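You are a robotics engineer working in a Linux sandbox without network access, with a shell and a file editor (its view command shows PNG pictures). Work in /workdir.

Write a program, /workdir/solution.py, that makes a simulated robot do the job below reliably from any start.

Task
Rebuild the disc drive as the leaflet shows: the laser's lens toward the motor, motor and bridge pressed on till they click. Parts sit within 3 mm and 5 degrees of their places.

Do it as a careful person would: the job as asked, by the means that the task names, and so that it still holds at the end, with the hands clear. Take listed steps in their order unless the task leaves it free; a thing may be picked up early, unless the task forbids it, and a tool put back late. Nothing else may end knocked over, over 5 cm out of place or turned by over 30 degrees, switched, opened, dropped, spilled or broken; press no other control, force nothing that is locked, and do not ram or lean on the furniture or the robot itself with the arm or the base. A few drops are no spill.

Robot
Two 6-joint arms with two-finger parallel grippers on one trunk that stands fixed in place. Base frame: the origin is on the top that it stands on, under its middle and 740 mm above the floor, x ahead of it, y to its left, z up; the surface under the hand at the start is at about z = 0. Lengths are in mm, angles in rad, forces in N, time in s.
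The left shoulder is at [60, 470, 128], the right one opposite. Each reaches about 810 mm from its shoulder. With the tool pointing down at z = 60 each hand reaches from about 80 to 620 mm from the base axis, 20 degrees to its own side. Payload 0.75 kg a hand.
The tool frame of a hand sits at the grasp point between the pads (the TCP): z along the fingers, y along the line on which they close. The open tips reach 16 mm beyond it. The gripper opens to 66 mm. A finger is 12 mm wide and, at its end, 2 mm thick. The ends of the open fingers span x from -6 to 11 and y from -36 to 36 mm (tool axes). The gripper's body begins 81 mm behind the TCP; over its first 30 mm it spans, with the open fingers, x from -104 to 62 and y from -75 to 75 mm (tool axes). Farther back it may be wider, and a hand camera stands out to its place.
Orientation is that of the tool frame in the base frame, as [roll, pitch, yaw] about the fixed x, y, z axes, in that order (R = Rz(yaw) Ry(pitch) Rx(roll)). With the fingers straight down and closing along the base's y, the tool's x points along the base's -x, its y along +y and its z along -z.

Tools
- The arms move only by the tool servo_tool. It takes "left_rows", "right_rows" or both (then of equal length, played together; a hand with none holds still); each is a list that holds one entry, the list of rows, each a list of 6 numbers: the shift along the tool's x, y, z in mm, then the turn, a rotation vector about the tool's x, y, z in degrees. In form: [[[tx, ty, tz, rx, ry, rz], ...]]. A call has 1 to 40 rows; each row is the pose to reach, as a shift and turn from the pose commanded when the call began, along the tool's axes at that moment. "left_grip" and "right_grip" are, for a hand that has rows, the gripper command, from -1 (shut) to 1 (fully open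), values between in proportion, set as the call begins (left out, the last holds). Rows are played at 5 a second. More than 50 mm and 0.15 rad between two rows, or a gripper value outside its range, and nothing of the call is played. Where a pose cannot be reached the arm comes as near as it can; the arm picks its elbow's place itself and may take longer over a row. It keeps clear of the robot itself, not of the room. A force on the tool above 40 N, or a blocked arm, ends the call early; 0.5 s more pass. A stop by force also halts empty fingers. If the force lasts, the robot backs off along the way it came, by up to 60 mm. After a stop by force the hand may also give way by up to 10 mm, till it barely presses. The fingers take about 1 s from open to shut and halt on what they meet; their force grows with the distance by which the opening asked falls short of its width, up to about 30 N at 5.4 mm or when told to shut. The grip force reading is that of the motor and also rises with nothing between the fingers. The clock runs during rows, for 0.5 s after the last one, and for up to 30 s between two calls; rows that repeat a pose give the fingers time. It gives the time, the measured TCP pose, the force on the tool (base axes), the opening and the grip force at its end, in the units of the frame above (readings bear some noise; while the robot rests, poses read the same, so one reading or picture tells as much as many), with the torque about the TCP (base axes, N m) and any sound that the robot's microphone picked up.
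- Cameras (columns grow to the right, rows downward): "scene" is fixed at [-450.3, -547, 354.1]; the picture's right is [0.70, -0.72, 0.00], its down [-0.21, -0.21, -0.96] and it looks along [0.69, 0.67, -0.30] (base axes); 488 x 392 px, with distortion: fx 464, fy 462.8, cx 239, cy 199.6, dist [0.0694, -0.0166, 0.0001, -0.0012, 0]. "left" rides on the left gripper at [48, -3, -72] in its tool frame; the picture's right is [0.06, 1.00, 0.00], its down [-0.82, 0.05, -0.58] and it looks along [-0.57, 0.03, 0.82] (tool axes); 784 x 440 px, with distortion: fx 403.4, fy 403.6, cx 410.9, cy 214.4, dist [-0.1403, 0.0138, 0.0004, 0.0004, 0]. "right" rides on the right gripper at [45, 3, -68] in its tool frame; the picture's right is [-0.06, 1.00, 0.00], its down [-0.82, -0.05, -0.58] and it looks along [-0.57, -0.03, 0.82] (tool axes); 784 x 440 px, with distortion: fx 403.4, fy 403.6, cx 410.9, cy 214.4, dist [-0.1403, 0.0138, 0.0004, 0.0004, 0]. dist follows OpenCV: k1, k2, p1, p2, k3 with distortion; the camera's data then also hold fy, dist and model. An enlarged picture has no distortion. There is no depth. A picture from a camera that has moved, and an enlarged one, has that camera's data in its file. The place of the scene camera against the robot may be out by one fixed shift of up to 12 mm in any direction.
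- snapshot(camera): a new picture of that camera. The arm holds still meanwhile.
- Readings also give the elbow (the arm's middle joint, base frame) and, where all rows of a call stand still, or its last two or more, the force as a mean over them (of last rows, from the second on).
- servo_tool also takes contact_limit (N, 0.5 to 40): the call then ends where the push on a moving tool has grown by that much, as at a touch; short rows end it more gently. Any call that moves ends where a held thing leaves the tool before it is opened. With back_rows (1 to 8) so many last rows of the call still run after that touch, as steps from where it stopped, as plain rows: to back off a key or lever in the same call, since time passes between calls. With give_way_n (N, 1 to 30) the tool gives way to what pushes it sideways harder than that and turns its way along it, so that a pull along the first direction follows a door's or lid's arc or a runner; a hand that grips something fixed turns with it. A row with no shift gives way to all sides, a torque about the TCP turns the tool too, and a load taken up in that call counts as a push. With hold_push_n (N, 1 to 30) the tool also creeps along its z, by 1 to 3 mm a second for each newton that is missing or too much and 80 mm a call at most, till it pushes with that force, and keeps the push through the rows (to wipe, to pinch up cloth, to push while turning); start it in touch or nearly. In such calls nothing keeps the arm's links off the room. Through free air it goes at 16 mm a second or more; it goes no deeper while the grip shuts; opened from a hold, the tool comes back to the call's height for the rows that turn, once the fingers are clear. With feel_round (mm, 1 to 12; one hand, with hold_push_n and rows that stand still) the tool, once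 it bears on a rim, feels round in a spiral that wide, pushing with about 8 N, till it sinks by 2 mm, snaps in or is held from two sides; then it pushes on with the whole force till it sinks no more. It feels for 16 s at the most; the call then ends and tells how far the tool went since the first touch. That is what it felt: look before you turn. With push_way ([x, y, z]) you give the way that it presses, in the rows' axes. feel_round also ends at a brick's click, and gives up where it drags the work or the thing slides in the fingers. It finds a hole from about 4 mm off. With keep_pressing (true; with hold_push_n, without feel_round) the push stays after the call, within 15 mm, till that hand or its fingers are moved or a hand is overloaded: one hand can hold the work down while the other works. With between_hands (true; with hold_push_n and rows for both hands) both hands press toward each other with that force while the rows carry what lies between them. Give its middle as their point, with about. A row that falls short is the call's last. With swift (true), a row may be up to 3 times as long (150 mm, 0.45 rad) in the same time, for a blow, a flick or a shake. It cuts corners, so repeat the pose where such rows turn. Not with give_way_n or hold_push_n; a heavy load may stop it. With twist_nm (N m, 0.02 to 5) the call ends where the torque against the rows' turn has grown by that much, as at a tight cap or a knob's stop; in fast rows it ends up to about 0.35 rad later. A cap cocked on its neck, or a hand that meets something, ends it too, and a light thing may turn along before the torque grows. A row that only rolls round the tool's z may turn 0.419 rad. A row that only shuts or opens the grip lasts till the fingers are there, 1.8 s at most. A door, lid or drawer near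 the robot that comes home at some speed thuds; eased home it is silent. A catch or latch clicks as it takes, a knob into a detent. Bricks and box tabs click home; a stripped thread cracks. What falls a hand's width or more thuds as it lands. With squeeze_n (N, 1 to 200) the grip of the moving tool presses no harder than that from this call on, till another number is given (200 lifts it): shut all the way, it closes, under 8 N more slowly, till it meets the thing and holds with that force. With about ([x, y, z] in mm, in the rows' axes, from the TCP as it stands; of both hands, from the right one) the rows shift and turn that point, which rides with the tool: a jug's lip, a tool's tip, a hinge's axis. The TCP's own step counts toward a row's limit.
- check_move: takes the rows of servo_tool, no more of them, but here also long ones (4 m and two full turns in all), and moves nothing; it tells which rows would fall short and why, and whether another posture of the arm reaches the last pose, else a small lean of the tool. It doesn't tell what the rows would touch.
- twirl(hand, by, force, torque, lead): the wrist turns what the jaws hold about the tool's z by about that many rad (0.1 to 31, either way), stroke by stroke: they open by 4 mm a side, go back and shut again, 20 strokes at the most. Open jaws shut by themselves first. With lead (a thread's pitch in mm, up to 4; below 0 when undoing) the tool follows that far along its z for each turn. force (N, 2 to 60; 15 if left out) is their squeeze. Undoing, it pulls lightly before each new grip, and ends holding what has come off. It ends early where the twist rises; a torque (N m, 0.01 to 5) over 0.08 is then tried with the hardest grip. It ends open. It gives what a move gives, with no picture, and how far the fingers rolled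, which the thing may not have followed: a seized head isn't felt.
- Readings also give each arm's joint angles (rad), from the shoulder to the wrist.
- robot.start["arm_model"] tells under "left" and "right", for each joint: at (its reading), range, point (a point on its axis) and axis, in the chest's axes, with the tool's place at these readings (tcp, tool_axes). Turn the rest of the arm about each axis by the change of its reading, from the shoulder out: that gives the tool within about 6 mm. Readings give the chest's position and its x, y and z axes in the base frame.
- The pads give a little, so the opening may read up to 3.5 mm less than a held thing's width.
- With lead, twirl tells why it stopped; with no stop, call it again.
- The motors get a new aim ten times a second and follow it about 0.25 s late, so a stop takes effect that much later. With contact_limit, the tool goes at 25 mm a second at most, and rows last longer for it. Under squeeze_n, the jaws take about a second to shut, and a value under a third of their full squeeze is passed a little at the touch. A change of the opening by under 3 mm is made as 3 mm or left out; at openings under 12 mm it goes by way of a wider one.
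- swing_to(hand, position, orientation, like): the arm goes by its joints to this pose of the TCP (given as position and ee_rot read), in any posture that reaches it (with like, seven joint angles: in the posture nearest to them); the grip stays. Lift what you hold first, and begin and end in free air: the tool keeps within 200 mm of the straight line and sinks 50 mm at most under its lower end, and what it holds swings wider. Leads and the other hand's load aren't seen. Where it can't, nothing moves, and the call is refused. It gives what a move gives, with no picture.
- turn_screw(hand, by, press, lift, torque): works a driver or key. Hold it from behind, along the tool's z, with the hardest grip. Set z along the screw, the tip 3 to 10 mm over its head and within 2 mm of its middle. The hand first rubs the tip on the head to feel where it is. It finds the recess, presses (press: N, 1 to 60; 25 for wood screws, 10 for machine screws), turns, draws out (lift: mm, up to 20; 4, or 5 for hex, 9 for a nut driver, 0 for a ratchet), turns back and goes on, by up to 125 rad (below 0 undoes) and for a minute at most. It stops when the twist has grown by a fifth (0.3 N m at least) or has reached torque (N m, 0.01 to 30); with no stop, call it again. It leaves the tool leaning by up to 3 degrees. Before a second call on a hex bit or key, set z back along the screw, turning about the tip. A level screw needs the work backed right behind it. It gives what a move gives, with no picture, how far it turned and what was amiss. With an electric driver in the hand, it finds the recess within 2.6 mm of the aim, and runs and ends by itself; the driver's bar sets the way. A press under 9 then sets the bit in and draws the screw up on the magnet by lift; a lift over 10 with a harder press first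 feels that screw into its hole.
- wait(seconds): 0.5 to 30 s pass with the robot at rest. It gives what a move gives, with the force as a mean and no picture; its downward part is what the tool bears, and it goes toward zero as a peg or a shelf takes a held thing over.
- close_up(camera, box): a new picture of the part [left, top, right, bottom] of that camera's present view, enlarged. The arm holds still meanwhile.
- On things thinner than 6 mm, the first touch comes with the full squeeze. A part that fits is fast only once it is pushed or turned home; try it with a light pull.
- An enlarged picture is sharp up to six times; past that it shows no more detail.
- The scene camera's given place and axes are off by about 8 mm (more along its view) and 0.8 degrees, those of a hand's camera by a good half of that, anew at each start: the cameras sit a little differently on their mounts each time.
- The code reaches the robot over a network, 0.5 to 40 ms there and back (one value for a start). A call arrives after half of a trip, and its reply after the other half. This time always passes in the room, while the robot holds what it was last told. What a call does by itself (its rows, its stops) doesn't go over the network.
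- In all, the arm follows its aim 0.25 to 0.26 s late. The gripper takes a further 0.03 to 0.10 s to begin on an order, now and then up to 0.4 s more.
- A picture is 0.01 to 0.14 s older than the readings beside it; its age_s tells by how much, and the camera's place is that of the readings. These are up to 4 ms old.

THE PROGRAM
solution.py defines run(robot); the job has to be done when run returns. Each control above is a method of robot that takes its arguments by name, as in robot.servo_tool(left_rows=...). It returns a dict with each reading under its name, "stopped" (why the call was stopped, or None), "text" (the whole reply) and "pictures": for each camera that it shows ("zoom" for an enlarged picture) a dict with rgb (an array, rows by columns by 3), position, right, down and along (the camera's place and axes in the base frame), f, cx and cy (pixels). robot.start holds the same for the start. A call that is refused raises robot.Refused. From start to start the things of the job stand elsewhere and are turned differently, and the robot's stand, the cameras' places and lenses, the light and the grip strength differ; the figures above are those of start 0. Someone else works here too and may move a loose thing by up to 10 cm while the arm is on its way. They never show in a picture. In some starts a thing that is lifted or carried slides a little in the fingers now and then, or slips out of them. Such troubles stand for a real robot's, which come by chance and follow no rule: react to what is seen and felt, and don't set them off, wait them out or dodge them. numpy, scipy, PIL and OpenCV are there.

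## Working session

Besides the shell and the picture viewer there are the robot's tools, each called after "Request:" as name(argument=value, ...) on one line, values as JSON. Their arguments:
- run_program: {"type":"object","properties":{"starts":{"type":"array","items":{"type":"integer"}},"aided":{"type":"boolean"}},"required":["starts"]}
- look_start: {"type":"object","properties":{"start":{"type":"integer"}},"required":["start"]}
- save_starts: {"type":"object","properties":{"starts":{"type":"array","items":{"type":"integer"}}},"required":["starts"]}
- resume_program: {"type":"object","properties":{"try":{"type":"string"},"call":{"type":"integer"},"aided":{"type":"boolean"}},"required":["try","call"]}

Start 0 reads:
time_s: 0.0
left_position: [274.4, 224.4, 334.4]
left_ee_rot: [3.131, -0.009, -3.142]
left_ft_force: [0.5, -0.2, 0.1]
left_ft_torque: [-0.01, 0.0, 0.03]
left_opening: 65.9
left_grasp_force: 0.1
left_joint angles: [0.853, -0.04, 0.0, 1.257, 0.0, 1.939, 0.852]
left_elbow: [91.0, 434.0, 430.0]
right_position: [350.1, -49.3, 218.4]
right_ee_rot: [-3.128, -0.01, -3.138]
right_ft_force: [-0.2, -0.2, 0.1]
right_ft_torque: [0.0, 0.01, -0.02]
right_opening: 65.9
right_grasp_force: 0.0
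right_joint angles: [0.967, 0.635, 0.0, 0.651, 0.002, 1.873, 0.963]
right_elbow: [189.1, -284.0, 333.9]
chest position: [0.0, 0.1, 128.0]
chest axes: [[1.0, 0.0004, 0.0], [-0.0004, 1.0, 0.0], [0.0, 0.0, 1.0]]
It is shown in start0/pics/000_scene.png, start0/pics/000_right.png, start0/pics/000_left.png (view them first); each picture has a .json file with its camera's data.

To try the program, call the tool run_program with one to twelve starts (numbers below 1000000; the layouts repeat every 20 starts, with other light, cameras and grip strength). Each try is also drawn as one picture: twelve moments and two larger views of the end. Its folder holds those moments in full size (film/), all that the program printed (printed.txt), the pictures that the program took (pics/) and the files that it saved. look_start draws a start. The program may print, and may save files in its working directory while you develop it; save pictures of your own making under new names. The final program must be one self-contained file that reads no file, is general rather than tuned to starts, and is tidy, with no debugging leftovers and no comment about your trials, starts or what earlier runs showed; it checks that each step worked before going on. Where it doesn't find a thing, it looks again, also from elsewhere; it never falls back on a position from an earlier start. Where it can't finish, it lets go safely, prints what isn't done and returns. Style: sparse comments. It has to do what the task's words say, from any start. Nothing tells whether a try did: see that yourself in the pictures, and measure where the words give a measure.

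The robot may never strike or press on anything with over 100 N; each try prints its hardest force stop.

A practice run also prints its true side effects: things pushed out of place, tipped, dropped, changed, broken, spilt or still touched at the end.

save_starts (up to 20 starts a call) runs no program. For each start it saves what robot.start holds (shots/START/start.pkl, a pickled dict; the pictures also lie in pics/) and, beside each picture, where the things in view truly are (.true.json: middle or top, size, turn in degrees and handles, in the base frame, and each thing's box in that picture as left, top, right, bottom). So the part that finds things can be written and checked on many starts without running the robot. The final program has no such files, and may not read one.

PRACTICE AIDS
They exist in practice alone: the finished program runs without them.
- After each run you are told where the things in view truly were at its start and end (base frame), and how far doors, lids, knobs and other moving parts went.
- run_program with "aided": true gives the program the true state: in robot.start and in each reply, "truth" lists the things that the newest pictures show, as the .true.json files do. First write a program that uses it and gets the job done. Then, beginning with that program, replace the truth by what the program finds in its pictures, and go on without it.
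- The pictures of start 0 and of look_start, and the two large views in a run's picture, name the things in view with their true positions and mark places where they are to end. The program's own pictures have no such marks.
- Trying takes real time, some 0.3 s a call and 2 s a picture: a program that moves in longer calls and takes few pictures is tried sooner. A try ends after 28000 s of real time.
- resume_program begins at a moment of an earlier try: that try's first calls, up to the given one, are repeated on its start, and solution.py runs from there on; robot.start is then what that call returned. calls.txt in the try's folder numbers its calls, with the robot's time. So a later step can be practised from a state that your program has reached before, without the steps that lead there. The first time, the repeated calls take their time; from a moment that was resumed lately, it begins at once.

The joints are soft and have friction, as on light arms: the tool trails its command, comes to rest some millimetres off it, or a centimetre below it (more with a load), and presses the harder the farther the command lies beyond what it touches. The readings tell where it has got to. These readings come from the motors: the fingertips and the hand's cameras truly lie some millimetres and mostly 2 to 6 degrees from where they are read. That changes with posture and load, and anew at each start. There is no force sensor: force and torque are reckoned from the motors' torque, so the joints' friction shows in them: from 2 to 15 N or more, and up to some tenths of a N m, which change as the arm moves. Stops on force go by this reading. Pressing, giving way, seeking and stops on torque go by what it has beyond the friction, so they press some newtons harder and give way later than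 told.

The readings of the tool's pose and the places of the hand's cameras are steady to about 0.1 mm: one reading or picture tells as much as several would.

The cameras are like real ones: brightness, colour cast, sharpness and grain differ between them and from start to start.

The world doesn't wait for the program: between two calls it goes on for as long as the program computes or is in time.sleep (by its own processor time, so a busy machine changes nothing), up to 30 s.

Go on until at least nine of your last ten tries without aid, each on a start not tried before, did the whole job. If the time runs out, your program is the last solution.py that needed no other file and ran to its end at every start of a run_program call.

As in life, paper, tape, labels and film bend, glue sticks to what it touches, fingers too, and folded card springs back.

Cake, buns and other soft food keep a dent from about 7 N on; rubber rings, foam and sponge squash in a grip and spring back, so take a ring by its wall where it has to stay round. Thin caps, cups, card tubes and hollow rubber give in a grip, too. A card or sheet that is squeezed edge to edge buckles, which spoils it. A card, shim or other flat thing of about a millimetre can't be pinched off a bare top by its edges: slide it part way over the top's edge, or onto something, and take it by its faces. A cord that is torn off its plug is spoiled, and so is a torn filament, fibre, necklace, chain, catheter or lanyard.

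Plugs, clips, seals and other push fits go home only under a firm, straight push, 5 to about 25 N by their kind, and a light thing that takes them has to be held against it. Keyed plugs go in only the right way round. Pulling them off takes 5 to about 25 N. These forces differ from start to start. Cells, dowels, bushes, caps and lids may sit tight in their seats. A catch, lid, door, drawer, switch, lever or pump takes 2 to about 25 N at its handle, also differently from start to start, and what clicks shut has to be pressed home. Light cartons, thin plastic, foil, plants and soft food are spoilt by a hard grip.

```bash
cd /workdir; ls -laR . | head -50; cat start0/pics/*.json; nproc; free -g; python3 -c "import cv2, numpy, scipy; print(cv2.__version__, numpy.__version__, scipy.__version__)"; pip list 2>/dev/null
```

```text
.:
total 16
drwxr-xr-x  4 agent agent 4096 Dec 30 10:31 .
drwxr-xr-x 22 root  root  4096 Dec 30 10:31 ..
drwxr-xr-x  2 agent agent 4096 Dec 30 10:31 pics
drwxr-xr-x  3 agent agent 4096 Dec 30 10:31 start0

./pics:
total 8
drwxr-xr-x 2 agent agent 4096 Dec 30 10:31 .
drwxr-xr-x 4 agent agent 4096 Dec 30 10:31 ..

./start0:
total 12
drwxr-xr-x 3 agent agent 4096 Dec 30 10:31 .
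drwxr-xr-x 4 agent agent 4096 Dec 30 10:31 ..
drwxr-xr-x 2 agent agent 4096 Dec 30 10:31 pics

./start0/pics:
total 1328
drwxr-xr-x 2 agent agent   4096 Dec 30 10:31 .
drwxr-xr-x 3 agent agent   4096 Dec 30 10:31 ..
-rw-r--r-- 1 agent agent    272 Jan  1  1970 000_left.json
-rw-r--r-- 1 agent agent 519000 Jan  1  1970 000_left.png
-rw-r--r-- 1 agent agent    275 Jan  1  1970 000_right.json
-rw-r--r-- 1 agent agent 496184 Jan  1  1970 000_right.png
-rw-r--r-- 1 agent agent    276 Jan  1  1970 000_scene.json
-rw-r--r-- 1 agent agent 317629 Jan  1  1970 000_scene.png
{"position": [226.9, 220.1, 406.0], "right": [-0.0601, 0.9981, 0.0121], "down": [0.8208, 0.0425, 0.5696], "along": [0.568, 0.0443, -0.8218], "f": 403.4, "cx": 410.9, "cy": 214.4, "fy": 403.6, "dist": [-0.1403, 0.0138, 0.0004, 0.0004, 0], "model": "radial", "age_s": 0.116}{"position": [305.9, -45.9, 288.3], "right": [0.0557, 0.9984, -0.0139], "down": [0.8217, -0.0378, 0.5686], "along": [0.5672, -0.0431, -0.8225], "f": 403.4, "cx": 410.9, "cy": 214.4, "fy": 403.6, "dist": [-0.1403, 0.0138, 0.0004, 0.0004, 0], "model": "radial", "age_s": 0.121}{"position": [-450.3, -547.0, 354.1], "right": [0.6968, -0.7173, 0.0], "down": [-0.2125, -0.2064, -0.9551], "along": [0.6851, 0.6655, -0.2963], "f": 464.0, "cx": 239.0, "cy": 199.6, "fy": 462.8, "dist": [0.0694, -0.0166, 0.0001, -0.0012, 0], "model": "radial", "age_s": 0.112}2
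               total        used        free      shared  buff/cache   available
Mem:               3           0           3           0           0           3
Swap:              0           0           0
4.12.0 2.3.5 1.16.1
```

View /workdir/start0/pics/000_scene.png

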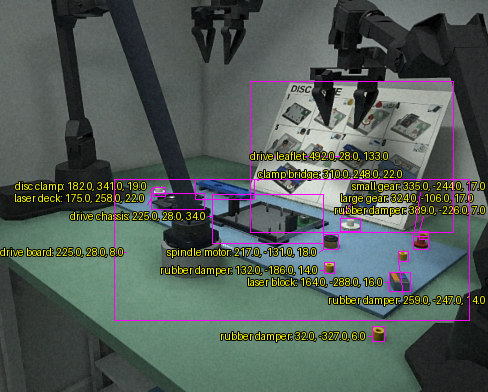

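View /workdir/start0/pics/000_right.png

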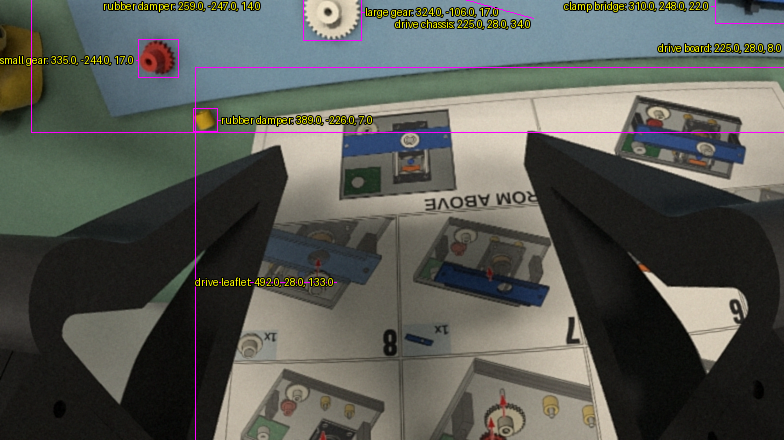

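View /workdir/start0/pics/000_left.png

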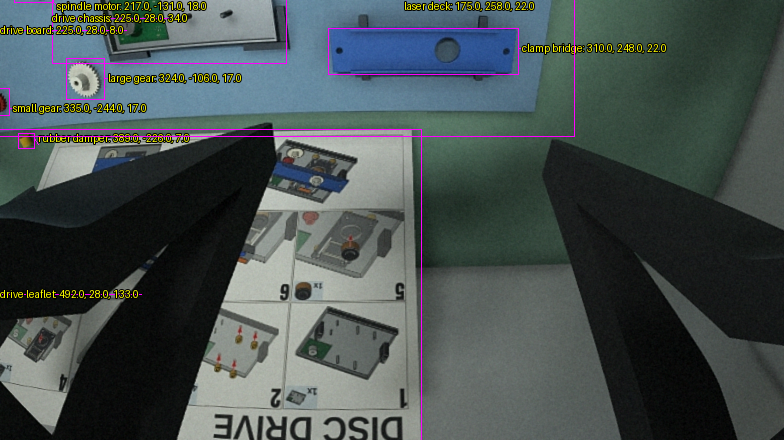

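Request:
save_starts(starts=[0,1,2,3,4,5,6,7,8,9,10,11,12,13,14,15,16,17,18,19])

```text
shots/0: start.pkl, pics/000_scene.true.json, pics/000_right.true.json, pics/000_left.true.json
shots/1: start.pkl, pics/000_scene.true.json, pics/000_right.true.json, pics/000_left.true.json
shots/2: start.pkl, pics/000_scene.true.json, pics/000_right.true.json, pics/000_left.true.json
shots/3: start.pkl, pics/000_scene.true.json, pics/000_right.true.json, pics/000_left.true.json
shots/4: start.pkl, pics/000_scene.true.json, pics/000_right.true.json, pics/000_left.true.json
shots/5: start.pkl, pics/000_scene.true.json, pics/000_right.true.json, pics/000_left.true.json
shots/6: start.pkl, pics/000_scene.true.json, pics/000_right.true.json, pics/000_left.true.json
shots/7: start.pkl, pics/000_scene.true.json, pics/000_right.true.json, pics/000_left.true.json
shots/8: start.pkl, pics/000_scene.true.json, pics/000_right.true.json, pics/000_left.true.json
shots/9: start.pkl, pics/000_scene.true.json, pics/000_right.true.json, pics/000_left.true.json
shots/10: start.pkl, pics/000_scene.true.json, pics/000_right.true.json, pics/000_left.true.json
shots/11: start.pkl, pics/000_scene.true.json, pics/000_right.true.json, pics/000_left.true.json
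shots/12: start.pkl, pics/000_scene.true.json, pics/000_right.true.json, pics/000_left.true.json
shots/13: start.pkl, pics/000_scene.true.json, pics/000_right.true.json, pics/000_left.true.json
shots/14: start.pkl, pics/000_scene.true.json, pics/000_right.true.json, pics/000_left.true.json
shots/15: start.pkl, pics/000_scene.true.json, pics/000_right.true.json, pics/000_left.true.json
shots/16: start.pkl, pics/000_scene.true.json, pics/000_right.true.json, pics/000_left.true.json
shots/17: start.pkl, pics/000_scene.true.json, pics/000_right.true.json, pics/000_left.true.json
shots/18: start.pkl, pics/000_scene.true.json, pics/000_right.true.json, pics/000_left.true.json
shots/19: start.pkl, pics/000_scene.true.json, pics/000_right.true.json, pics/000_left.true.json
```

Request:
look_start(start=1)

```text
time_s: 0.0
left_position: [340.8, 87.2, 218.5]
left_ee_rot: [3.126, -0.01, 3.136]
left_ft_force: [-0.4, 0.4, -0.5]
left_ft_torque: [-0.04, 0.01, 0.02]
left_opening: 66.1
left_grasp_force: 0.1
left_joint angles: [0.937, 0.44, 0.0, 0.983, 0.0, 1.737, 0.932]
left_elbow: [167.8, 324.1, 374.2]
right_position: [317.0, -154.4, 219.3]
right_ee_rot: [-3.131, -0.01, -3.137]
right_ft_force: [-0.9, -0.2, -0.1]
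right_ft_torque: [-0.01, 0.01, -0.03]
right_opening: 66.1
right_grasp_force: 0.0
right_joint angles: [0.887, 0.173, 0.0, 1.379, 0.002, 1.606, 0.881]
right_elbow: [129.9, -384.9, 413.1]
chest position: [0.2, -0.0, 128.1]
chest axes: [[1.0, 0.0, 0.0], [0.0, 1.0, 0.0], [0.0, 0.0, 1.0]]
pictures: runs/002_start1/pics/000_scene.png, runs/002_start1/pics/000_right.png, runs/002_start1/pics/000_left.png
```

```bash
cd /workdir; ls -R shots/0 runs; cat shots/0/pics/000_scene.true.json; echo; python3 -c "
import pickle
d=pickle.load(open('shots/0/start.pkl','rb'))
for k,v in d.items():
    if k=='pictures':
        for c,p in v.items(): print(c,{a:(b if a!='rgb' else b.shape) for a,b in p.items()})
    else: print(k,':',v)
"
```

```text
runs:
002_start1

runs/002_start1:
pics

runs/002_start1/pics:
000_left.json
000_left.png
000_right.json
000_right.png
000_scene.json
000_scene.png

shots/0:
pics
start.pkl

shots/0/pics:
000_left.json
000_left.png
000_left.true.json
000_right.json
000_right.png
000_right.true.json
000_scene.json
000_scene.png
000_scene.true.json
{"time_s": 0.0, "things": [{"name": "rubber damper", "centre": [259.0, -247.0, 14.0], "size": [14.0, 14.0, 12.0], "yaw": 83.0, "tilt": 0, "foot_top_z": [8.0, 20.0], "box": [398, 251, 408, 261]}, {"name": "rubber damper", "centre": [389.0, -226.0, 7.0], "size": [14.0, 14.0, 12.0], "yaw": -83.0, "tilt": 90, "foot_top_z": [-3.0, 16.0], "box": [419, 231, 428, 239]}, {"name": "rubber damper", "centre": [132.0, -186.0, 14.0], "size": [14.0, 14.0, 12.0], "yaw": 75.0, "tilt": 0, "foot_top_z": [8.0, 20.0], "box": [324, 262, 334, 273]}, {"name": "rubber damper", "centre": [32.0, -327.0, 6.0], "size": [14.0, 14.0, 12.0], "yaw": -173.0, "tilt": 0, "foot_top_z": [0.0, 12.0], "box": [372, 326, 384, 341]}, {"name": "laser deck", "centre":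 [175.0, 258.0, 22.0], "size": [56.0, 112.0, 11.0], "yaw": -90.0, "tilt": 0, "foot_top_z": [16.0, 27.0], "box": [151, 193, 204, 209]}, {"name": "laser block", "centre": [164.0, -288.0, 16.0], "size": [32.0, 22.0, 15.0], "yaw": 39.0, "tilt": 0, "foot_top_z": [8.0, 23.0], "box": [389, 272, 410, 291]}, {"name": "large gear", "centre": [324.0, -106.0, 17.0], "size": [36.0, 36.0, 17.0], "yaw": -45.0, "tilt": 0, "foot_top_z": [8.0, 25.0], "box": [340, 218, 360, 231]}, {"name": "small gear", "centre": [335.0, -244.0, 17.0], "size": [23.0, 23.0, 17.0], "yaw": 28.0, "tilt": 0, "foot_top_z": [8.0, 25.0], "box": [413, 236, 428, 249]}, {"name": "disc clamp", "centre": [182.0, 341.0, 19.0], "size": [30.0, 30.0, 21.0], "yaw": 160.0, "tilt": 0, "foot_top_z": [8.0, 29.0], "box": [153, 187, 165, 196]}, {"name": "spindle motor", "centre": [217.0, -131.0, 18.0], "size": [27.0, 27.0, 20.0], "yaw": -120.0, "tilt": 0, "foot_top_z": [8.0, 29.0], "box": [323, 234, 338, 249]}, {"name": "clamp bridge", "centre": [310.0, 248.0, 22.0], "size": [170.0, 40.0, 11.0], "yaw": -90.0, "tilt": 0, "foot_top_z": [16.0, 27.0], "box": [195, 179, 254, 199]}, {"name": "drive leaflet", "centre": [492.0, 28.0, 133.0], "size": [420.0, 193.0, 265.0], "yaw": -90.0, "tilt": 0, "foot_top_z": [0.0, 265.0], "box": [250, 81, 453, 232]}, {"name": "drive chassis", "centre": [225.0, 28.0, 34.0], "size": [170.0, 150.0, 51.0], "yaw": -90.0, "tilt": 0, "foot_top_z": [8.0, 59.0], "box": [212, 194, 323, 243]}, {"name": "drive board", "centre": [225.0, 28.0, 8.0], "size": [680.0, 300.0, 16.0], "yaw": -90.0, "tilt": 0, "foot_top_z": [0.0, 16.0], "box": [114, 179, 469, 320]}]}
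stopped : None
text : time_s: 0.0
left_position: [274.4, 224.4, 334.4]
left_ee_rot: [3.131, -0.009, -3.142]
left_ft_force: [0.5, -0.2, 0.1]
left_ft_torque: [-0.01, 0.0, 0.03]
left_opening: 65.9
left_grasp_force: 0.1
left_joint angles: [0.853, -0.04, 0.0, 1.257, 0.0, 1.939, 0.852]
left_elbow: [91.0, 434.0, 430.0]
right_position: [350.1, -49.3, 218.4]
right_ee_rot: [-3.128, -0.01, -3.138]
right_ft_force: [-0.2, -0.2, 0.1]
right_ft_torque: [0.0, 0.01, -0.02]
right_opening: 65.9
right_grasp_force: 0.0
right_joint angles: [0.967, 0.635, 0.0, 0.651, 0.002, 1.873, 0.963]
right_elbow: [189.1, -284.0, 333.9]
chest position: [0.0, 0.1, 128.0]
chest axes: [[1.0, 0.0004, 0.0], [-0.0004, 1.0, 0.0], [0.0, 0.0, 1.0]]
time_s : 0.0
left_position : [274.4, 224.4, 334.4]
left_ee_rot : [3.131, -0.009, -3.142]
left_ft_force : [0.5, -0.2, 0.1]
left_ft_torque : [-0.01, 0.0, 0.03]
left_opening : 65.9
left_grasp_force : 0.1
left_joint angles : [0.853, -0.04, 0.0, 1.257, 0.0, 1.939, 0.852]
left_elbow : [91.0, 434.0, 430.0]
right_position : [350.1, -49.3, 218.4]
right_ee_rot : [-3.128, -0.01, -3.138]
right_ft_force : [-0.2, -0.2, 0.1]
right_ft_torque : [0.0, 0.01, -0.02]
right_opening : 65.9
right_grasp_force : 0.0
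right_joint angles : [0.967, 0.635, 0.0, 0.651, 0.002, 1.873, 0.963]
right_elbow : [189.1, -284.0, 333.9]
chest position : [0.0, 0.1, 128.0]
chest axes : [[1.0, 0.0004, 0.0], [-0.0004, 1.0, 0.0], [0.0, 0.0, 1.0]]
scene {'position': array([-450.3, -547. ,  354.1]), 'right': array([ 0.6968, -0.7173,  0.    ]), 'down': array([-0.2125, -0.2064, -0.9551]), 'along': array([ 0.6851,  0.6655, -0.2963]), 'f': 464.0, 'cx': 239.0, 'cy': 199.6, 'fy': 462.8, 'dist': array([ 0.0694, -0.0166,  0.0001, -0.0012,  0.    ]), 'model': 'radial', 'age_s': 0.112, 'rgb': (392, 488, 3)}
right {'position': array([305.9, -45.9, 288.3]), 'right': array([ 0.0557,  0.9984, -0.0139]), 'down': array([ 0.8217, -0.0378,  0.5686]), 'along': array([ 0.5672, -0.0431, -0.8225]), 'f': 403.4, 'cx': 410.9, 'cy': 214.4, 'fy': 403.6, 'dist': array([-0.1403,  0.0138,  0.0004,  0.0004,  0.    ]), 'model': 'radial', 'age_s': 0.121, 'rgb': (440, 784, 3)}
left {'position': array([226.9, 220.1, 406. ]), 'right': array([-0.0601,  0.9981,  0.0121]), 'down': array([0.8208, 0.0425, 0.5696]), 'along': array([ 0.568 ,  0.0443, -0.8218]), 'f': 403.4, 'cx': 410.9, 'cy': 214.4, 'fy': 403.6, 'dist': array([-0.1403,  0.0138,  0.0004,  0.0004,  0.    ]), 'model': 'radial', 'age_s': 0.116, 'rgb': (440, 784, 3)}
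arm_model : {'left': {'at': [0.85399, -0.04014, 0.00017, 1.25699, -0.00017, 1.93924, 0.85207], 'range': [[-3.05433, 3.05433], [-1.81514, 1.22173], [0.0, 0.0], [0.03491, 3.10669], [-3.05433, 3.05433], [-1.8326, 2.19911], [-3.05433, 3.05433]], 'point': [[60.0, 470.0, -48.0], [60.0, 470.0, 0.0], [60.0, 470.0, 0.0], [91.2, 434.2, 302.2], [214.4, 292.8, 371.5], [276.1, 222.1, 406.2], [275.1, 223.2, 301.4]], 'axis': [[0.0, 0.0, -1.0], [0.7539, 0.657, 0.0], [0.0, 0.0, 0.0], [0.7539, 0.657, 0.0], [-0.6163, 0.7072, -0.3466], [0.7538, 0.6571, 0.0002], [0.0094, -0.0112, 0.9999]], 'slides': [False, False, False, False, False, False, False], 'tcp': [274.3, 224.3, 206.4], 'tool_axes': [[-1.0, 0.001, 0.0086], [0.0011, 0.9999, 0.0111], [-0.0086, 0.0112, -0.9999]]}, 'right': {'at': [0.96656, 0.63565, 0.0, 0.65136, 0.00105, 1.87221, 0.96342], 'range': [[-3.05433, 3.05433], [-1.81514, 1.22173], [0.0, 0.0], [0.03491, 3.10669], [-3.05433, 3.05433], [-1.8326, 2.19911], [-3.05433, 3.05433]], 'point': [[60.0, -470.0, -48.0], [60.0, -470.0, 0.0], [60.0, -470.0, 0.0], [188.4, -284.0, 206.1], [297.5, -126.0, 262.1], [352.0, -47.0, 290.1], [350.9, -48.5, 185.4]], 'axis': [[0.0, 0.0, 1.0], [-0.8229, 0.5682, 0.0], [0.0, 0.0, 0.0], [-0.8229, 0.5682, 0.0], [0.5454, 0.79, 0.2801], [-0.8231, 0.5679, 0.0011], [-0.0108, -0.0138, -0.9998]], 'slides': [False, False, False, False, False, False, False], 'tcp': [350.0, -49.8, 90.4], 'tool_axes': [[-0.9999, -0.0025, 0.01], [-0.0027, 0.9999, -0.0137], [-0.01, -0.0138, -0.9999]]}}
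```

View /workdir/runs/002_start1/pics/000_scene.png

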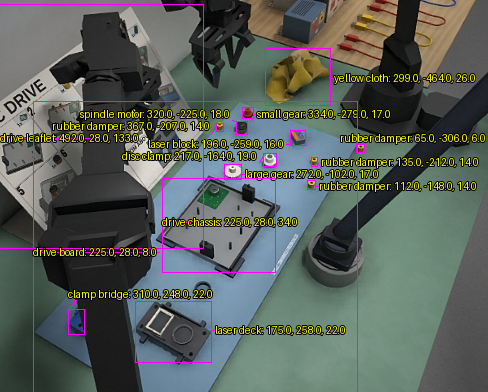

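```bash
cd /workdir; mkdir -p dev view; cat > dev/survey.py <<'E'
import json,pickle,numpy as np,cv2
for s in range(20):
    d=pickle.load(open(f'shots/{s}/start.pkl','rb'))
    things={}
    for c in ('scene','left','right'):
        for t in json.load(open(f'shots/{s}/pics/000_{c}.true.json'))['things']:
            things[(t['name'],tuple(t['centre']))]=t
    print('==',s,'L',d['left_position'],'R',d['right_position'],'cam',d['pictures']['scene']['position'],d['pictures']['scene']['f'],d['pictures']['scene']['rgb'].shape,d['pictures']['left']['f'],d['pictures']['left']['rgb'].shape, d['chest position'], d['arm_model']['left']['point'][1])
    for k in sorted(things):
        t=things[k]; print('   ',t['name'],t['centre'],t['size'],t['yaw'],t['tilt'],{a:b for a,b in t.items() if a not in('name','centre','size','yaw','tilt','box','foot_top_z')} or '')
ims=[cv2.resize(cv2.imread(f'shots/{s}/pics/000_scene.png'),(488,392)) for s in range(20)]
for k in range(2):
    g=ims[k*10:k*10+10]+[ims[0]*0]*2
    cv2.imwrite(f'view/scenes{k}.png',np.vstack([np.hstack(g[i*4:i*4+4]) for i in range(3)]))
E
python3 dev/survey.py
```

```text
== 0 L [274.4, 224.4, 334.4] R [350.1, -49.3, 218.4] cam [-450.3 -547.   354.1] 464.0 (392, 488, 3) 403.4 (440, 784, 3) [0.0, 0.1, 128.0] [60.0, 470.0, 0.0]
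    clamp bridge [310.0, 248.0, 22.0] [170.0, 40.0, 11.0] -90.0 0 
    disc clamp [182.0, 341.0, 19.0] [30.0, 30.0, 21.0] 160.0 0 
    drive board [225.0, 28.0, 8.0] [680.0, 300.0, 16.0] -90.0 0 
    drive chassis [225.0, 28.0, 34.0] [170.0, 150.0, 51.0] -90.0 0 
    drive leaflet [492.0, 28.0, 133.0] [420.0, 193.0, 265.0] -90.0 0 
    large gear [324.0, -106.0, 17.0] [36.0, 36.0, 17.0] -45.0 0 
    laser block [164.0, -288.0, 16.0] [32.0, 22.0, 15.0] 39.0 0 
    laser deck [175.0, 258.0, 22.0] [56.0, 112.0, 11.0] -90.0 0 
    rubber damper [32.0, -327.0, 6.0] [14.0, 14.0, 12.0] -173.0 0 
    rubber damper [132.0, -186.0, 14.0] [14.0, 14.0, 12.0] 75.0 0 
    rubber damper [259.0, -247.0, 14.0] [14.0, 14.0, 12.0] 83.0 0 
    rubber damper [389.0, -226.0, 7.0] [14.0, 14.0, 12.0] -83.0 90 
    small gear [335.0, -244.0, 17.0] [23.0, 23.0, 17.0] 28.0 0 
    spindle motor [217.0, -131.0, 18.0] [27.0, 27.0, 20.0] -120.0 0 
== 1 L [340.8, 87.2, 218.5] R [317.0, -154.4, 219.3] cam [-103.1  516.1  792.1] 500.9 (392, 488, 3) 403.4 (440, 784, 3) [0.2, -0.0, 128.1] [60.0, 470.0, 0.0]
    clamp bridge [310.0, 248.0, 22.0] [170.0, 40.0, 11.0] -90.0 0 
    disc clamp [217.0, -164.0, 19.0] [30.0, 30.0, 21.0] 69.0 0 
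    drive board [225.0, 28.0, 8.0] [680.0, 300.0, 16.0] -90.0 0 
    drive chassis [225.0, 28.0, 34.0] [170.0, 150.0, 51.0] -90.0 0 
    drive leaflet [492.0, 28.0, 133.0] [420.0, 193.0, 265.0] -90.0 0 
    large gear [272.0, -102.0, 17.0] [36.0, 36.0, 17.0] -109.0 0 
    laser block [196.0, -259.0, 16.0] [32.0, 22.0, 15.0] -40.0 0 
    laser deck [175.0, 258.0, 22.0] [56.0, 112.0, 11.0] -90.0 0 
    rubber damper [65.0, -306.0, 6.0] [14.0, 14.0, 12.0] -69.0 0 
    rubber damper [112.0, -148.0, 14.0] [14.0, 14.0, 12.0] -77.0 0 
    rubber damper [135.0, -212.0, 14.0] [14.0, 14.0, 12.0] 90.0 0 
    rubber damper [367.0, -207.0, 14.0] [14.0, 14.0, 12.0] 81.0 0 
    small gear [334.0, -279.0, 17.0] [23.0, 23.0, 17.0] 86.0 0 
    spindle motor [320.0, -225.0, 18.0] [27.0, 27.0, 20.0] -60.0 0 Traceback (most recent call last):
  File "/workdir/dev/survey.py", line 10, in <module>
    t=things[k]; print('   ',t['name'],t['centre'],t['size'],t['yaw'],t['tilt'],{a:b for a,b in t.items() if a not in('name','centre','size','yaw','tilt','box','foot_top_z')} or '')
                                                   ~^^^^^^^^
KeyError: 'size'
```

View /workdir/view/scenes0.png

```text
The path /workdir/view/scenes0.png does not exist. Please provide a valid path.
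```

View /workdir/view/scenes1.png

```text
The path /workdir/view/scenes1.png does not exist. Please provide a valid path.
```

```bash
cd /workdir; cat > dev/survey.py <<'E'
import json,pickle,numpy as np,cv2
for s in range(20):
    d=pickle.load(open(f'shots/{s}/start.pkl','rb'))
    things={}
    for c in ('scene','left','right'):
        for t in json.load(open(f'shots/{s}/pics/000_{c}.true.json'))['things']:
            things[(t['name'],tuple(t.get('centre',t.get('top',()))))]=t
    print('==',s,'L',d['left_position'],'R',d['right_position'],'cam',d['pictures']['scene']['position'],d['pictures']['left']['f'],d['pictures']['left']['rgb'].shape, d['arm_model']['left']['point'][1])
    out=[]
    for k in sorted(things):
        t=things[k]
        out.append(f"{t['name'].replace('rubber ','').replace('drive ','')} {[int(x) for x in k[1]]} {int(t.get('yaw',0))}"+(f" TILT{t['tilt']}" if t.get('tilt') else ''))
    print('; '.join(out))
ims=[cv2.resize(cv2.imread(f'shots/{s}/pics/000_scene.png'),(488,392)) for s in range(20)]
for k in range(2):
    g=ims[k*10:k*10+10]+[ims[0]*0]*2
    cv2.imwrite(f'view/scenes{k}.png',np.vstack([np.hstack(g[i*4:i*4+4]) for i in range(3)]))
E
python3 dev/survey.py
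```

```text
== 0 L [274.4, 224.4, 334.4] R [350.1, -49.3, 218.4] cam [-450.3 -547.   354.1] 403.4 (440, 784, 3) [60.0, 470.0, 0.0]
clamp bridge [310, 248, 22] -90; disc clamp [182, 341, 19] 160; board [225, 28, 8] -90; chassis [225, 28, 34] -90; leaflet [492, 28, 133] -90; large gear [324, -106, 17] -45; laser block [164, -288, 16] 39; laser deck [175, 258, 22] -90; damper [32, -327, 6] -173; damper [132, -186, 14] 75; damper [259, -247, 14] 83; damper [389, -226, 7] -83 TILT90; small gear [335, -244, 17] 28; spindle motor [217, -131, 18] -120
== 1 L [340.8, 87.2, 218.5] R [317.0, -154.4, 219.3] cam [-103.1  516.1  792.1] 403.4 (440, 784, 3) [60.0, 470.0, 0.0]
clamp bridge [310, 248, 22] -90; disc clamp [217, -164, 19] 69; board [225, 28, 8] -90; chassis [225, 28, 34] -90; leaflet [492, 28, 133] -90; large gear [272, -102, 17] -109; laser block [196, -259, 16] -40; laser deck [175, 258, 22] -90; damper [65, -306, 6] -69; damper [112, -148, 14] -77; damper [135, -212, 14] 90; damper [367, -207, 14] 81; small gear [334, -279, 17] 86; spindle motor [320, -225, 18] -60; yellow cloth [299, -464, 26] 0
== 2 L [372.8, 186.6, 219.5] R [273.6, -91.8, 262.1] cam [-68.3 218.2 984.8] 403.4 (440, 784, 3) [60.0, 470.0, 0.0]
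clamp bridge [310, 248, 22] -90; disc clamp [220, 153, 19] -48; board [225, 28, 8] -90; chassis [225, 28, 34] -90; leaflet [492, 28, 133] -90; large gear [311, -167, 17] -90; laser block [209, -131, 16] 41; laser deck [175, 258, 22] -90; damper [34, -181, 6] -155; damper [94, -266, 14] 46; damper [277, -227, 14] 87; damper [279, -299, 14] -10; small gear [272, -264, 17] 176; spindle motor [318, -220, 18] 172; yellow cloth [299, -464, 26] 0
== 3 L [336.6, 104.9, 240.0] R [319.5, -149.4, 240.2] cam [-84.6  -7.3 630.1] 403.4 (440, 784, 3) [60.0, 470.0, 0.0]
clamp bridge [360, 198, 22] -90; disc clamp [170, 148, 19] -2; board [275, -22, 8] -90; chassis [275, -22, 34] -90; leaflet [542, -22, 133] -90; large gear [292, -171, 17] 79; laser block [370, -347, 16] 26; laser deck [225, 208, 22] -90; damper [73, -256, 6] -98; damper [165, -306, 14] -69; damper [237, -231, 14] 133; damper [441, -252, 7] -79 TILT90; small gear [305, -359, 17] 90; spindle motor [294, -288, 18] -5; yellow cloth [349, -513, 26] 0
== 4 L [325.9, 133.4, 219.4] R [368.4, -195.0, 219.8] cam [-152.5  -37.1  978.1] 403.4 (440, 784, 3) [60.0, 470.0, 0.0]
clamp bridge [360, 198, 22] -90; disc clamp [200, 145, 19] 66; board [275, -22, 8] -90; chassis [275, -22, 34] -90; leaflet [541, -65, 133] -91; large gear [356, -222, 17] 100; laser block [265, -316, 16] 33; laser deck [225, 208, 22] -90; damper [146, -275, 14] -154; damper [162, -194, 14] 1; damper [175, -350, 14] 138; damper [225, -153, 14] 62; small gear [412, -321, 17] -8; spindle motor [149, -156, 18] -54; yellow cloth [349, -514, 26] 0
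== 5 L [340.7, 291.9, 220.4] R [340.7, -91.6, 218.7] cam [-224.1 -572.9  692.9] 403.4 (440, 784, 3) [60.0, 470.0, 0.0]
clamp bridge [310, 248, 22] -90; disc clamp [98, 159, 19] -45; board [225, 28, 8] -90; chassis [225, 28, 34] -90; leaflet [493, 106, 133] -90; large gear [352, 36, 17] -152; laser block [315, -291, 16] -52; laser deck [175, 258, 22] -90; damper [38, -242, 6] -176; damper [96, -231, 14] 92; damper [206, -180, 14] -67; damper [355, -267, 14] 23; small gear [136, -107, 17] 137; spindle motor [88, -132, 18] -177; yellow cloth [299, -463, 26] 0
== 6 L [419.7, 293.8, 219.1] R [278.5, -77.5, 252.7] cam [  5.1 493.1 846.7] 403.4 (440, 784, 3) [60.0, 470.0, 0.0]
clamp bridge [310, 248, 22] -90; disc clamp [214, 157, 19] -175; board [225, 28, 8] -90; chassis [225, 28, 34] -90; leaflet [491, 41, 133] -90; large gear [333, 61, 17] 85; laser block [159, -253, 16] -118; laser deck [175, 258, 22] -90; damper [80, -351, 6] 3; damper [114, -202, 14] -77; damper [155, -293, 14] -3; damper [351, -257, 14] 64; small gear [257, -296, 17] 3; spindle motor [126, 174, 18] 37
== 7 L [307.8, 173.1, 288.9] R [340.4, -90.3, 218.6] cam [-160.8 -442.3  872.6] 403.4 (440, 784, 3) [60.0, 470.0, 0.0]
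clamp bridge [310, 248, 22] -90; disc clamp [373, 309, 19] -94; board [225, 28, 8] -90; chassis [225, 28, 34] -90; leaflet [496, -43, 133] -91; large gear [329, -154, 17] 144; laser block [69, -131, 14] -141 TILT21; laser deck [175, 258, 22] -90; damper [103, -204, 14] 163; damper [115, -301, 14] -161; damper [160, -295, 14] 17; damper [370, -240, 14] -180; small gear [336, -245, 17] 110; spindle motor [299, -320, 15] 156 TILT33; yellow cloth [299, -463, 26] 0
== 8 L [363.7, 204.8, 219.6] R [335.5, -108.4, 218.9] cam [-272.8 -754.3 1063.3] 403.4 (440, 784, 3) [60.0, 470.0, 0.0]
clamp bridge [410, 248, 22] -90; disc clamp [302, 332, 19] 54; board [325, 28, 8] -90; chassis [325, 28, 34] -90; leaflet [592, 28, 133] -90; large gear [430, -179, 17] -166; laser block [427, -293, 16] -23; laser deck [275, 258, 22] -90; damper [69, -216, 6] 66; damper [166, -106, 6] 125; damper [312, -309, 14] -80; small gear [323, -243, 17] -144; spindle motor [366, -255, 18] 1; yellow cloth [399, -464, 26] 0
== 9 L [366.9, 198.5, 219.6] R [335.2, -110.6, 246.5] cam [-4.000e-01 -8.019e+02  4.933e+02] 403.4 (440, 784, 3) [60.0, 470.0, 0.0]
clamp bridge [410, 198, 22] -90; disc clamp [472, 231, 19] 161; board [325, -22, 8] -90; chassis [325, -22, 34] -90; leaflet [592, -22, 133] -90; large gear [439, 64, 17] -9; laser block [432, -300, 16] 162; laser deck [275, 208, 22] -90; damper [198, -214, 14] -11; damper [200, -379, 6] 174; damper [218, -247, 14] -91; damper [356, -303, 14] 21; small gear [333, -339, 17] 109; spindle motor [262, -146, 18] 145
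== 10 L [323.1, 141.0, 272.5] R [327.1, -130.9, 263.1] cam [ -52.7 -101.6 1017.3] 403.4 (440, 784, 3) [60.0, 470.0, 0.0]
clamp bridge [360, 198, 22] -90; disc clamp [127, 200, 19] -77; board [275, -22, 8] -90; chassis [275, -22, 34] -90; leaflet [542, -13, 133] -89; large gear [385, -117, 17] -169; laser block [356, -374, 12] 9 TILT27; laser deck [225, 208, 22] -90; damper [147, -270, 14] -36; damper [176, -361, 14] -76; damper [220, -213, 14] 49; damper [222, -248, 14] -113; small gear [292, -303, 17] 160; spindle motor [299, -381, 13] -178 TILT88
== 11 L [403.8, 269.3, 219.8] R [336.5, -104.5, 218.8] cam [-352.1 -474.8  727. ] 403.4 (440, 784, 3) [60.0, 470.0, 0.0]
clamp bridge [310, 248, 22] -90; disc clamp [206, 199, 19] -103; board [225, 28, 8] -90; chassis [225, 28, 34] -90; leaflet [492, 28, 133] -90; large gear [284, -170, 17] -148; laser block [369, -200, 16] -105; laser deck [175, 258, 22] -90; damper [-4, -182, 6] -51; damper [27, -257, 6] -98; damper [176, -134, 14] 116; damper [303, -231, 14] -56; small gear [172, -210, 17] -153; spindle motor [220, -206, 18] 135; yellow cloth [299, -464, 26] 0
== 12 L [322.7, 142.3, 219.5] R [318.5, -151.1, 255.4] cam [-287.6 -626.5  584.9] 403.4 (440, 784, 3) [60.0, 470.0, 0.0]
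clamp bridge [360, 198, 22] -90; disc clamp [261, 287, 19] -176; board [275, -22, 8] -90; chassis [275, -22, 34] -90; leaflet [542, -22, 133] -90; large gear [383, -153, 17] 89; laser block [343, -285, 16] -14; laser deck [225, 208, 22] -90; damper [128, -260, 14] 125; damper [157, -308, 14] 8; damper [305, -374, 7] 0 TILT90; damper [324, -247, 14] 176; small gear [270, -289, 17] 152; spindle motor [394, -257, 18] 25; yellow cloth [349, -513, 26] 0
== 13 L [335.4, 107.2, 218.5] R [316.0, -156.0, 220.0] cam [  41.5 -266.6  977.8] 403.4 (440, 784, 3) [60.0, 470.0, 0.0]
clamp bridge [360, 198, 22] -90; disc clamp [174, 148, 19] -71; board [275, -22, 8] -90; chassis [275, -22, 34] -90; leaflet [549, -32, 133] -91; large gear [410, -110, 17] 167; laser block [224, -352, 16] -72; laser deck [225, 208, 22] -90; damper [133, -168, 14] -68; damper [150, -322, 14] 146; damper [169, -234, 14] 12; damper [251, -202, 14] -74; small gear [321, -318, 17] 75; spindle motor [443, -285, 13] -85 TILT88; yellow cloth [349, -514, 26] 0
== 14 L [287.5, 350.6, 313.0] R [395.6, -470.7, 203.5] cam [-149.4 -562.3  921.1] 403.4 (440, 784, 3) [60.0, 470.0, 0.0]
clamp bridge [310, 248, 22] -90; disc clamp [81, 237, 19] 105; chassis [225, 28, 34] -90; leaflet [492, 28, 133] -90; large gear [357, -107, 17] 122; laser block [374, -268, 16] 140; laser deck [175, 258, 22] -90; damper [99, -260, 14] -36; damper [114, -217, 14] 10; damper [164, 147, 14] 178; damper [188, -283, 14] -26; small gear [217, -140, 17] 140; spindle motor [229, -265, 18] -127; yellow cloth [299, -464, 26] 0
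== 15 L [275.0, 86.6, 276.6] R [319.4, -149.9, 219.2] cam [-241.   382.2  849.4] 403.4 (440, 784, 3) [60.0, 470.0, 0.0]
clamp bridge [360, 198, 22] -90; disc clamp [267, 98, 19] -109; board [275, -22, 8] -90; chassis [275, -22, 34] -90; leaflet [542, -22, 133] -90; large gear [389, -53, 17] 83; laser block [117, -168, 13] 65 TILT21; laser deck [225, 208, 22] -90; damper [102, -236, 6] -89; damper [169, -297, 14] -119; damper [175, -205, 14] 73; damper [270, -253, 14] 19; small gear [432, -319, 14] -99 TILT38; spindle motor [330, -339, 18] 10; yellow cloth [349, -514, 26] 0
== 16 L [331.1, 119.7, 219.0] R [364.2, -203.1, 220.3] cam [-219.7 -629.7  629.7] 403.4 (440, 784, 3) [60.0, 470.0, 0.0]
clamp bridge [360, 198, 22] -90; disc clamp [152, 132, 19] 50; board [275, -22, 8] -90; chassis [275, -22, 34] -90; leaflet [541, 10, 133] -90; large gear [277, -191, 17] 101; laser block [306, -312, 16] 95; laser deck [225, 208, 22] -90; damper [116, -347, 6] 110; damper [127, -267, 14] 118; damper [136, -193, 14] 32; damper [178, -157, 14] -168; small gear [251, -309, 17] -6; spindle motor [364, -319, 18] -18; yellow cloth [349, -513, 26] 0
== 17 L [341.0, 88.4, 218.7] R [308.0, -170.7, 244.1] cam [-81.7  -6.8 632.7] 403.4 (440, 784, 3) [60.0, 470.0, 0.0]
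clamp bridge [360, 198, 22] -90; disc clamp [198, 142, 19] 2; board [275, -22, 8] -90; chassis [275, -22, 34] -90; leaflet [545, -20, 133] -90; large gear [332, -214, 17] 4; laser block [254, -290, 16] 92; laser deck [225, 208, 22] -90; damper [61, -258, 6] -51; damper [101, -286, 6] -133; damper [221, -225, 14] 148; damper [400, -245, 14] -106; small gear [320, -307, 17] -142; spindle motor [394, -294, 18] -131; yellow cloth [349, -513, 26] 0
== 18 L [341.7, 85.8, 218.4] R [312.9, -163.1, 265.7] cam [ -105.  -1087.3   666.1] 403.4 (440, 784, 3) [60.0, 470.0, 0.0]
clamp bridge [360, 198, 22] -90; disc clamp [294, 275, 19] 161; board [275, -22, 8] -90; chassis [275, -22, 34] -90; leaflet [542, -22, 133] -90; large gear [315, -228, 17] -137; laser block [306, -293, 16] -117; laser deck [225, 208, 22] -90; damper [182, -353, 14] 10; damper [192, -235, 14] -45; damper [226, -377, 7] -4 TILT90; damper [364, -360, 14] 126; small gear [270, -369, 13] -13 TILT38; yellow cloth [349, -513, 26] 0
== 19 L [394.8, 260.1, 219.6] R [342.7, -84.0, 218.9] cam [-170.7 -504.9  800.3] 403.4 (440, 784, 3) [60.0, 470.0, 0.0]
clamp bridge [410, 248, 22] -90; disc clamp [307, 166, 19] -110; board [325, 28, 8] -90; chassis [325, 28, 34] -90; leaflet [592, 28, 133] -90; large gear [441, 37, 17] 68; laser block [457, -293, 16] 164; laser deck [275, 258, 22] -90; damper [147, -227, 6] -155; damper [196, -326, 6] -83; damper [256, -208, 14] -171; damper [299, -170, 14] 102; small gear [283, -257, 17] -81; spindle motor [363, -223, 18] -178; yellow cloth [399, -464, 26] 0
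```

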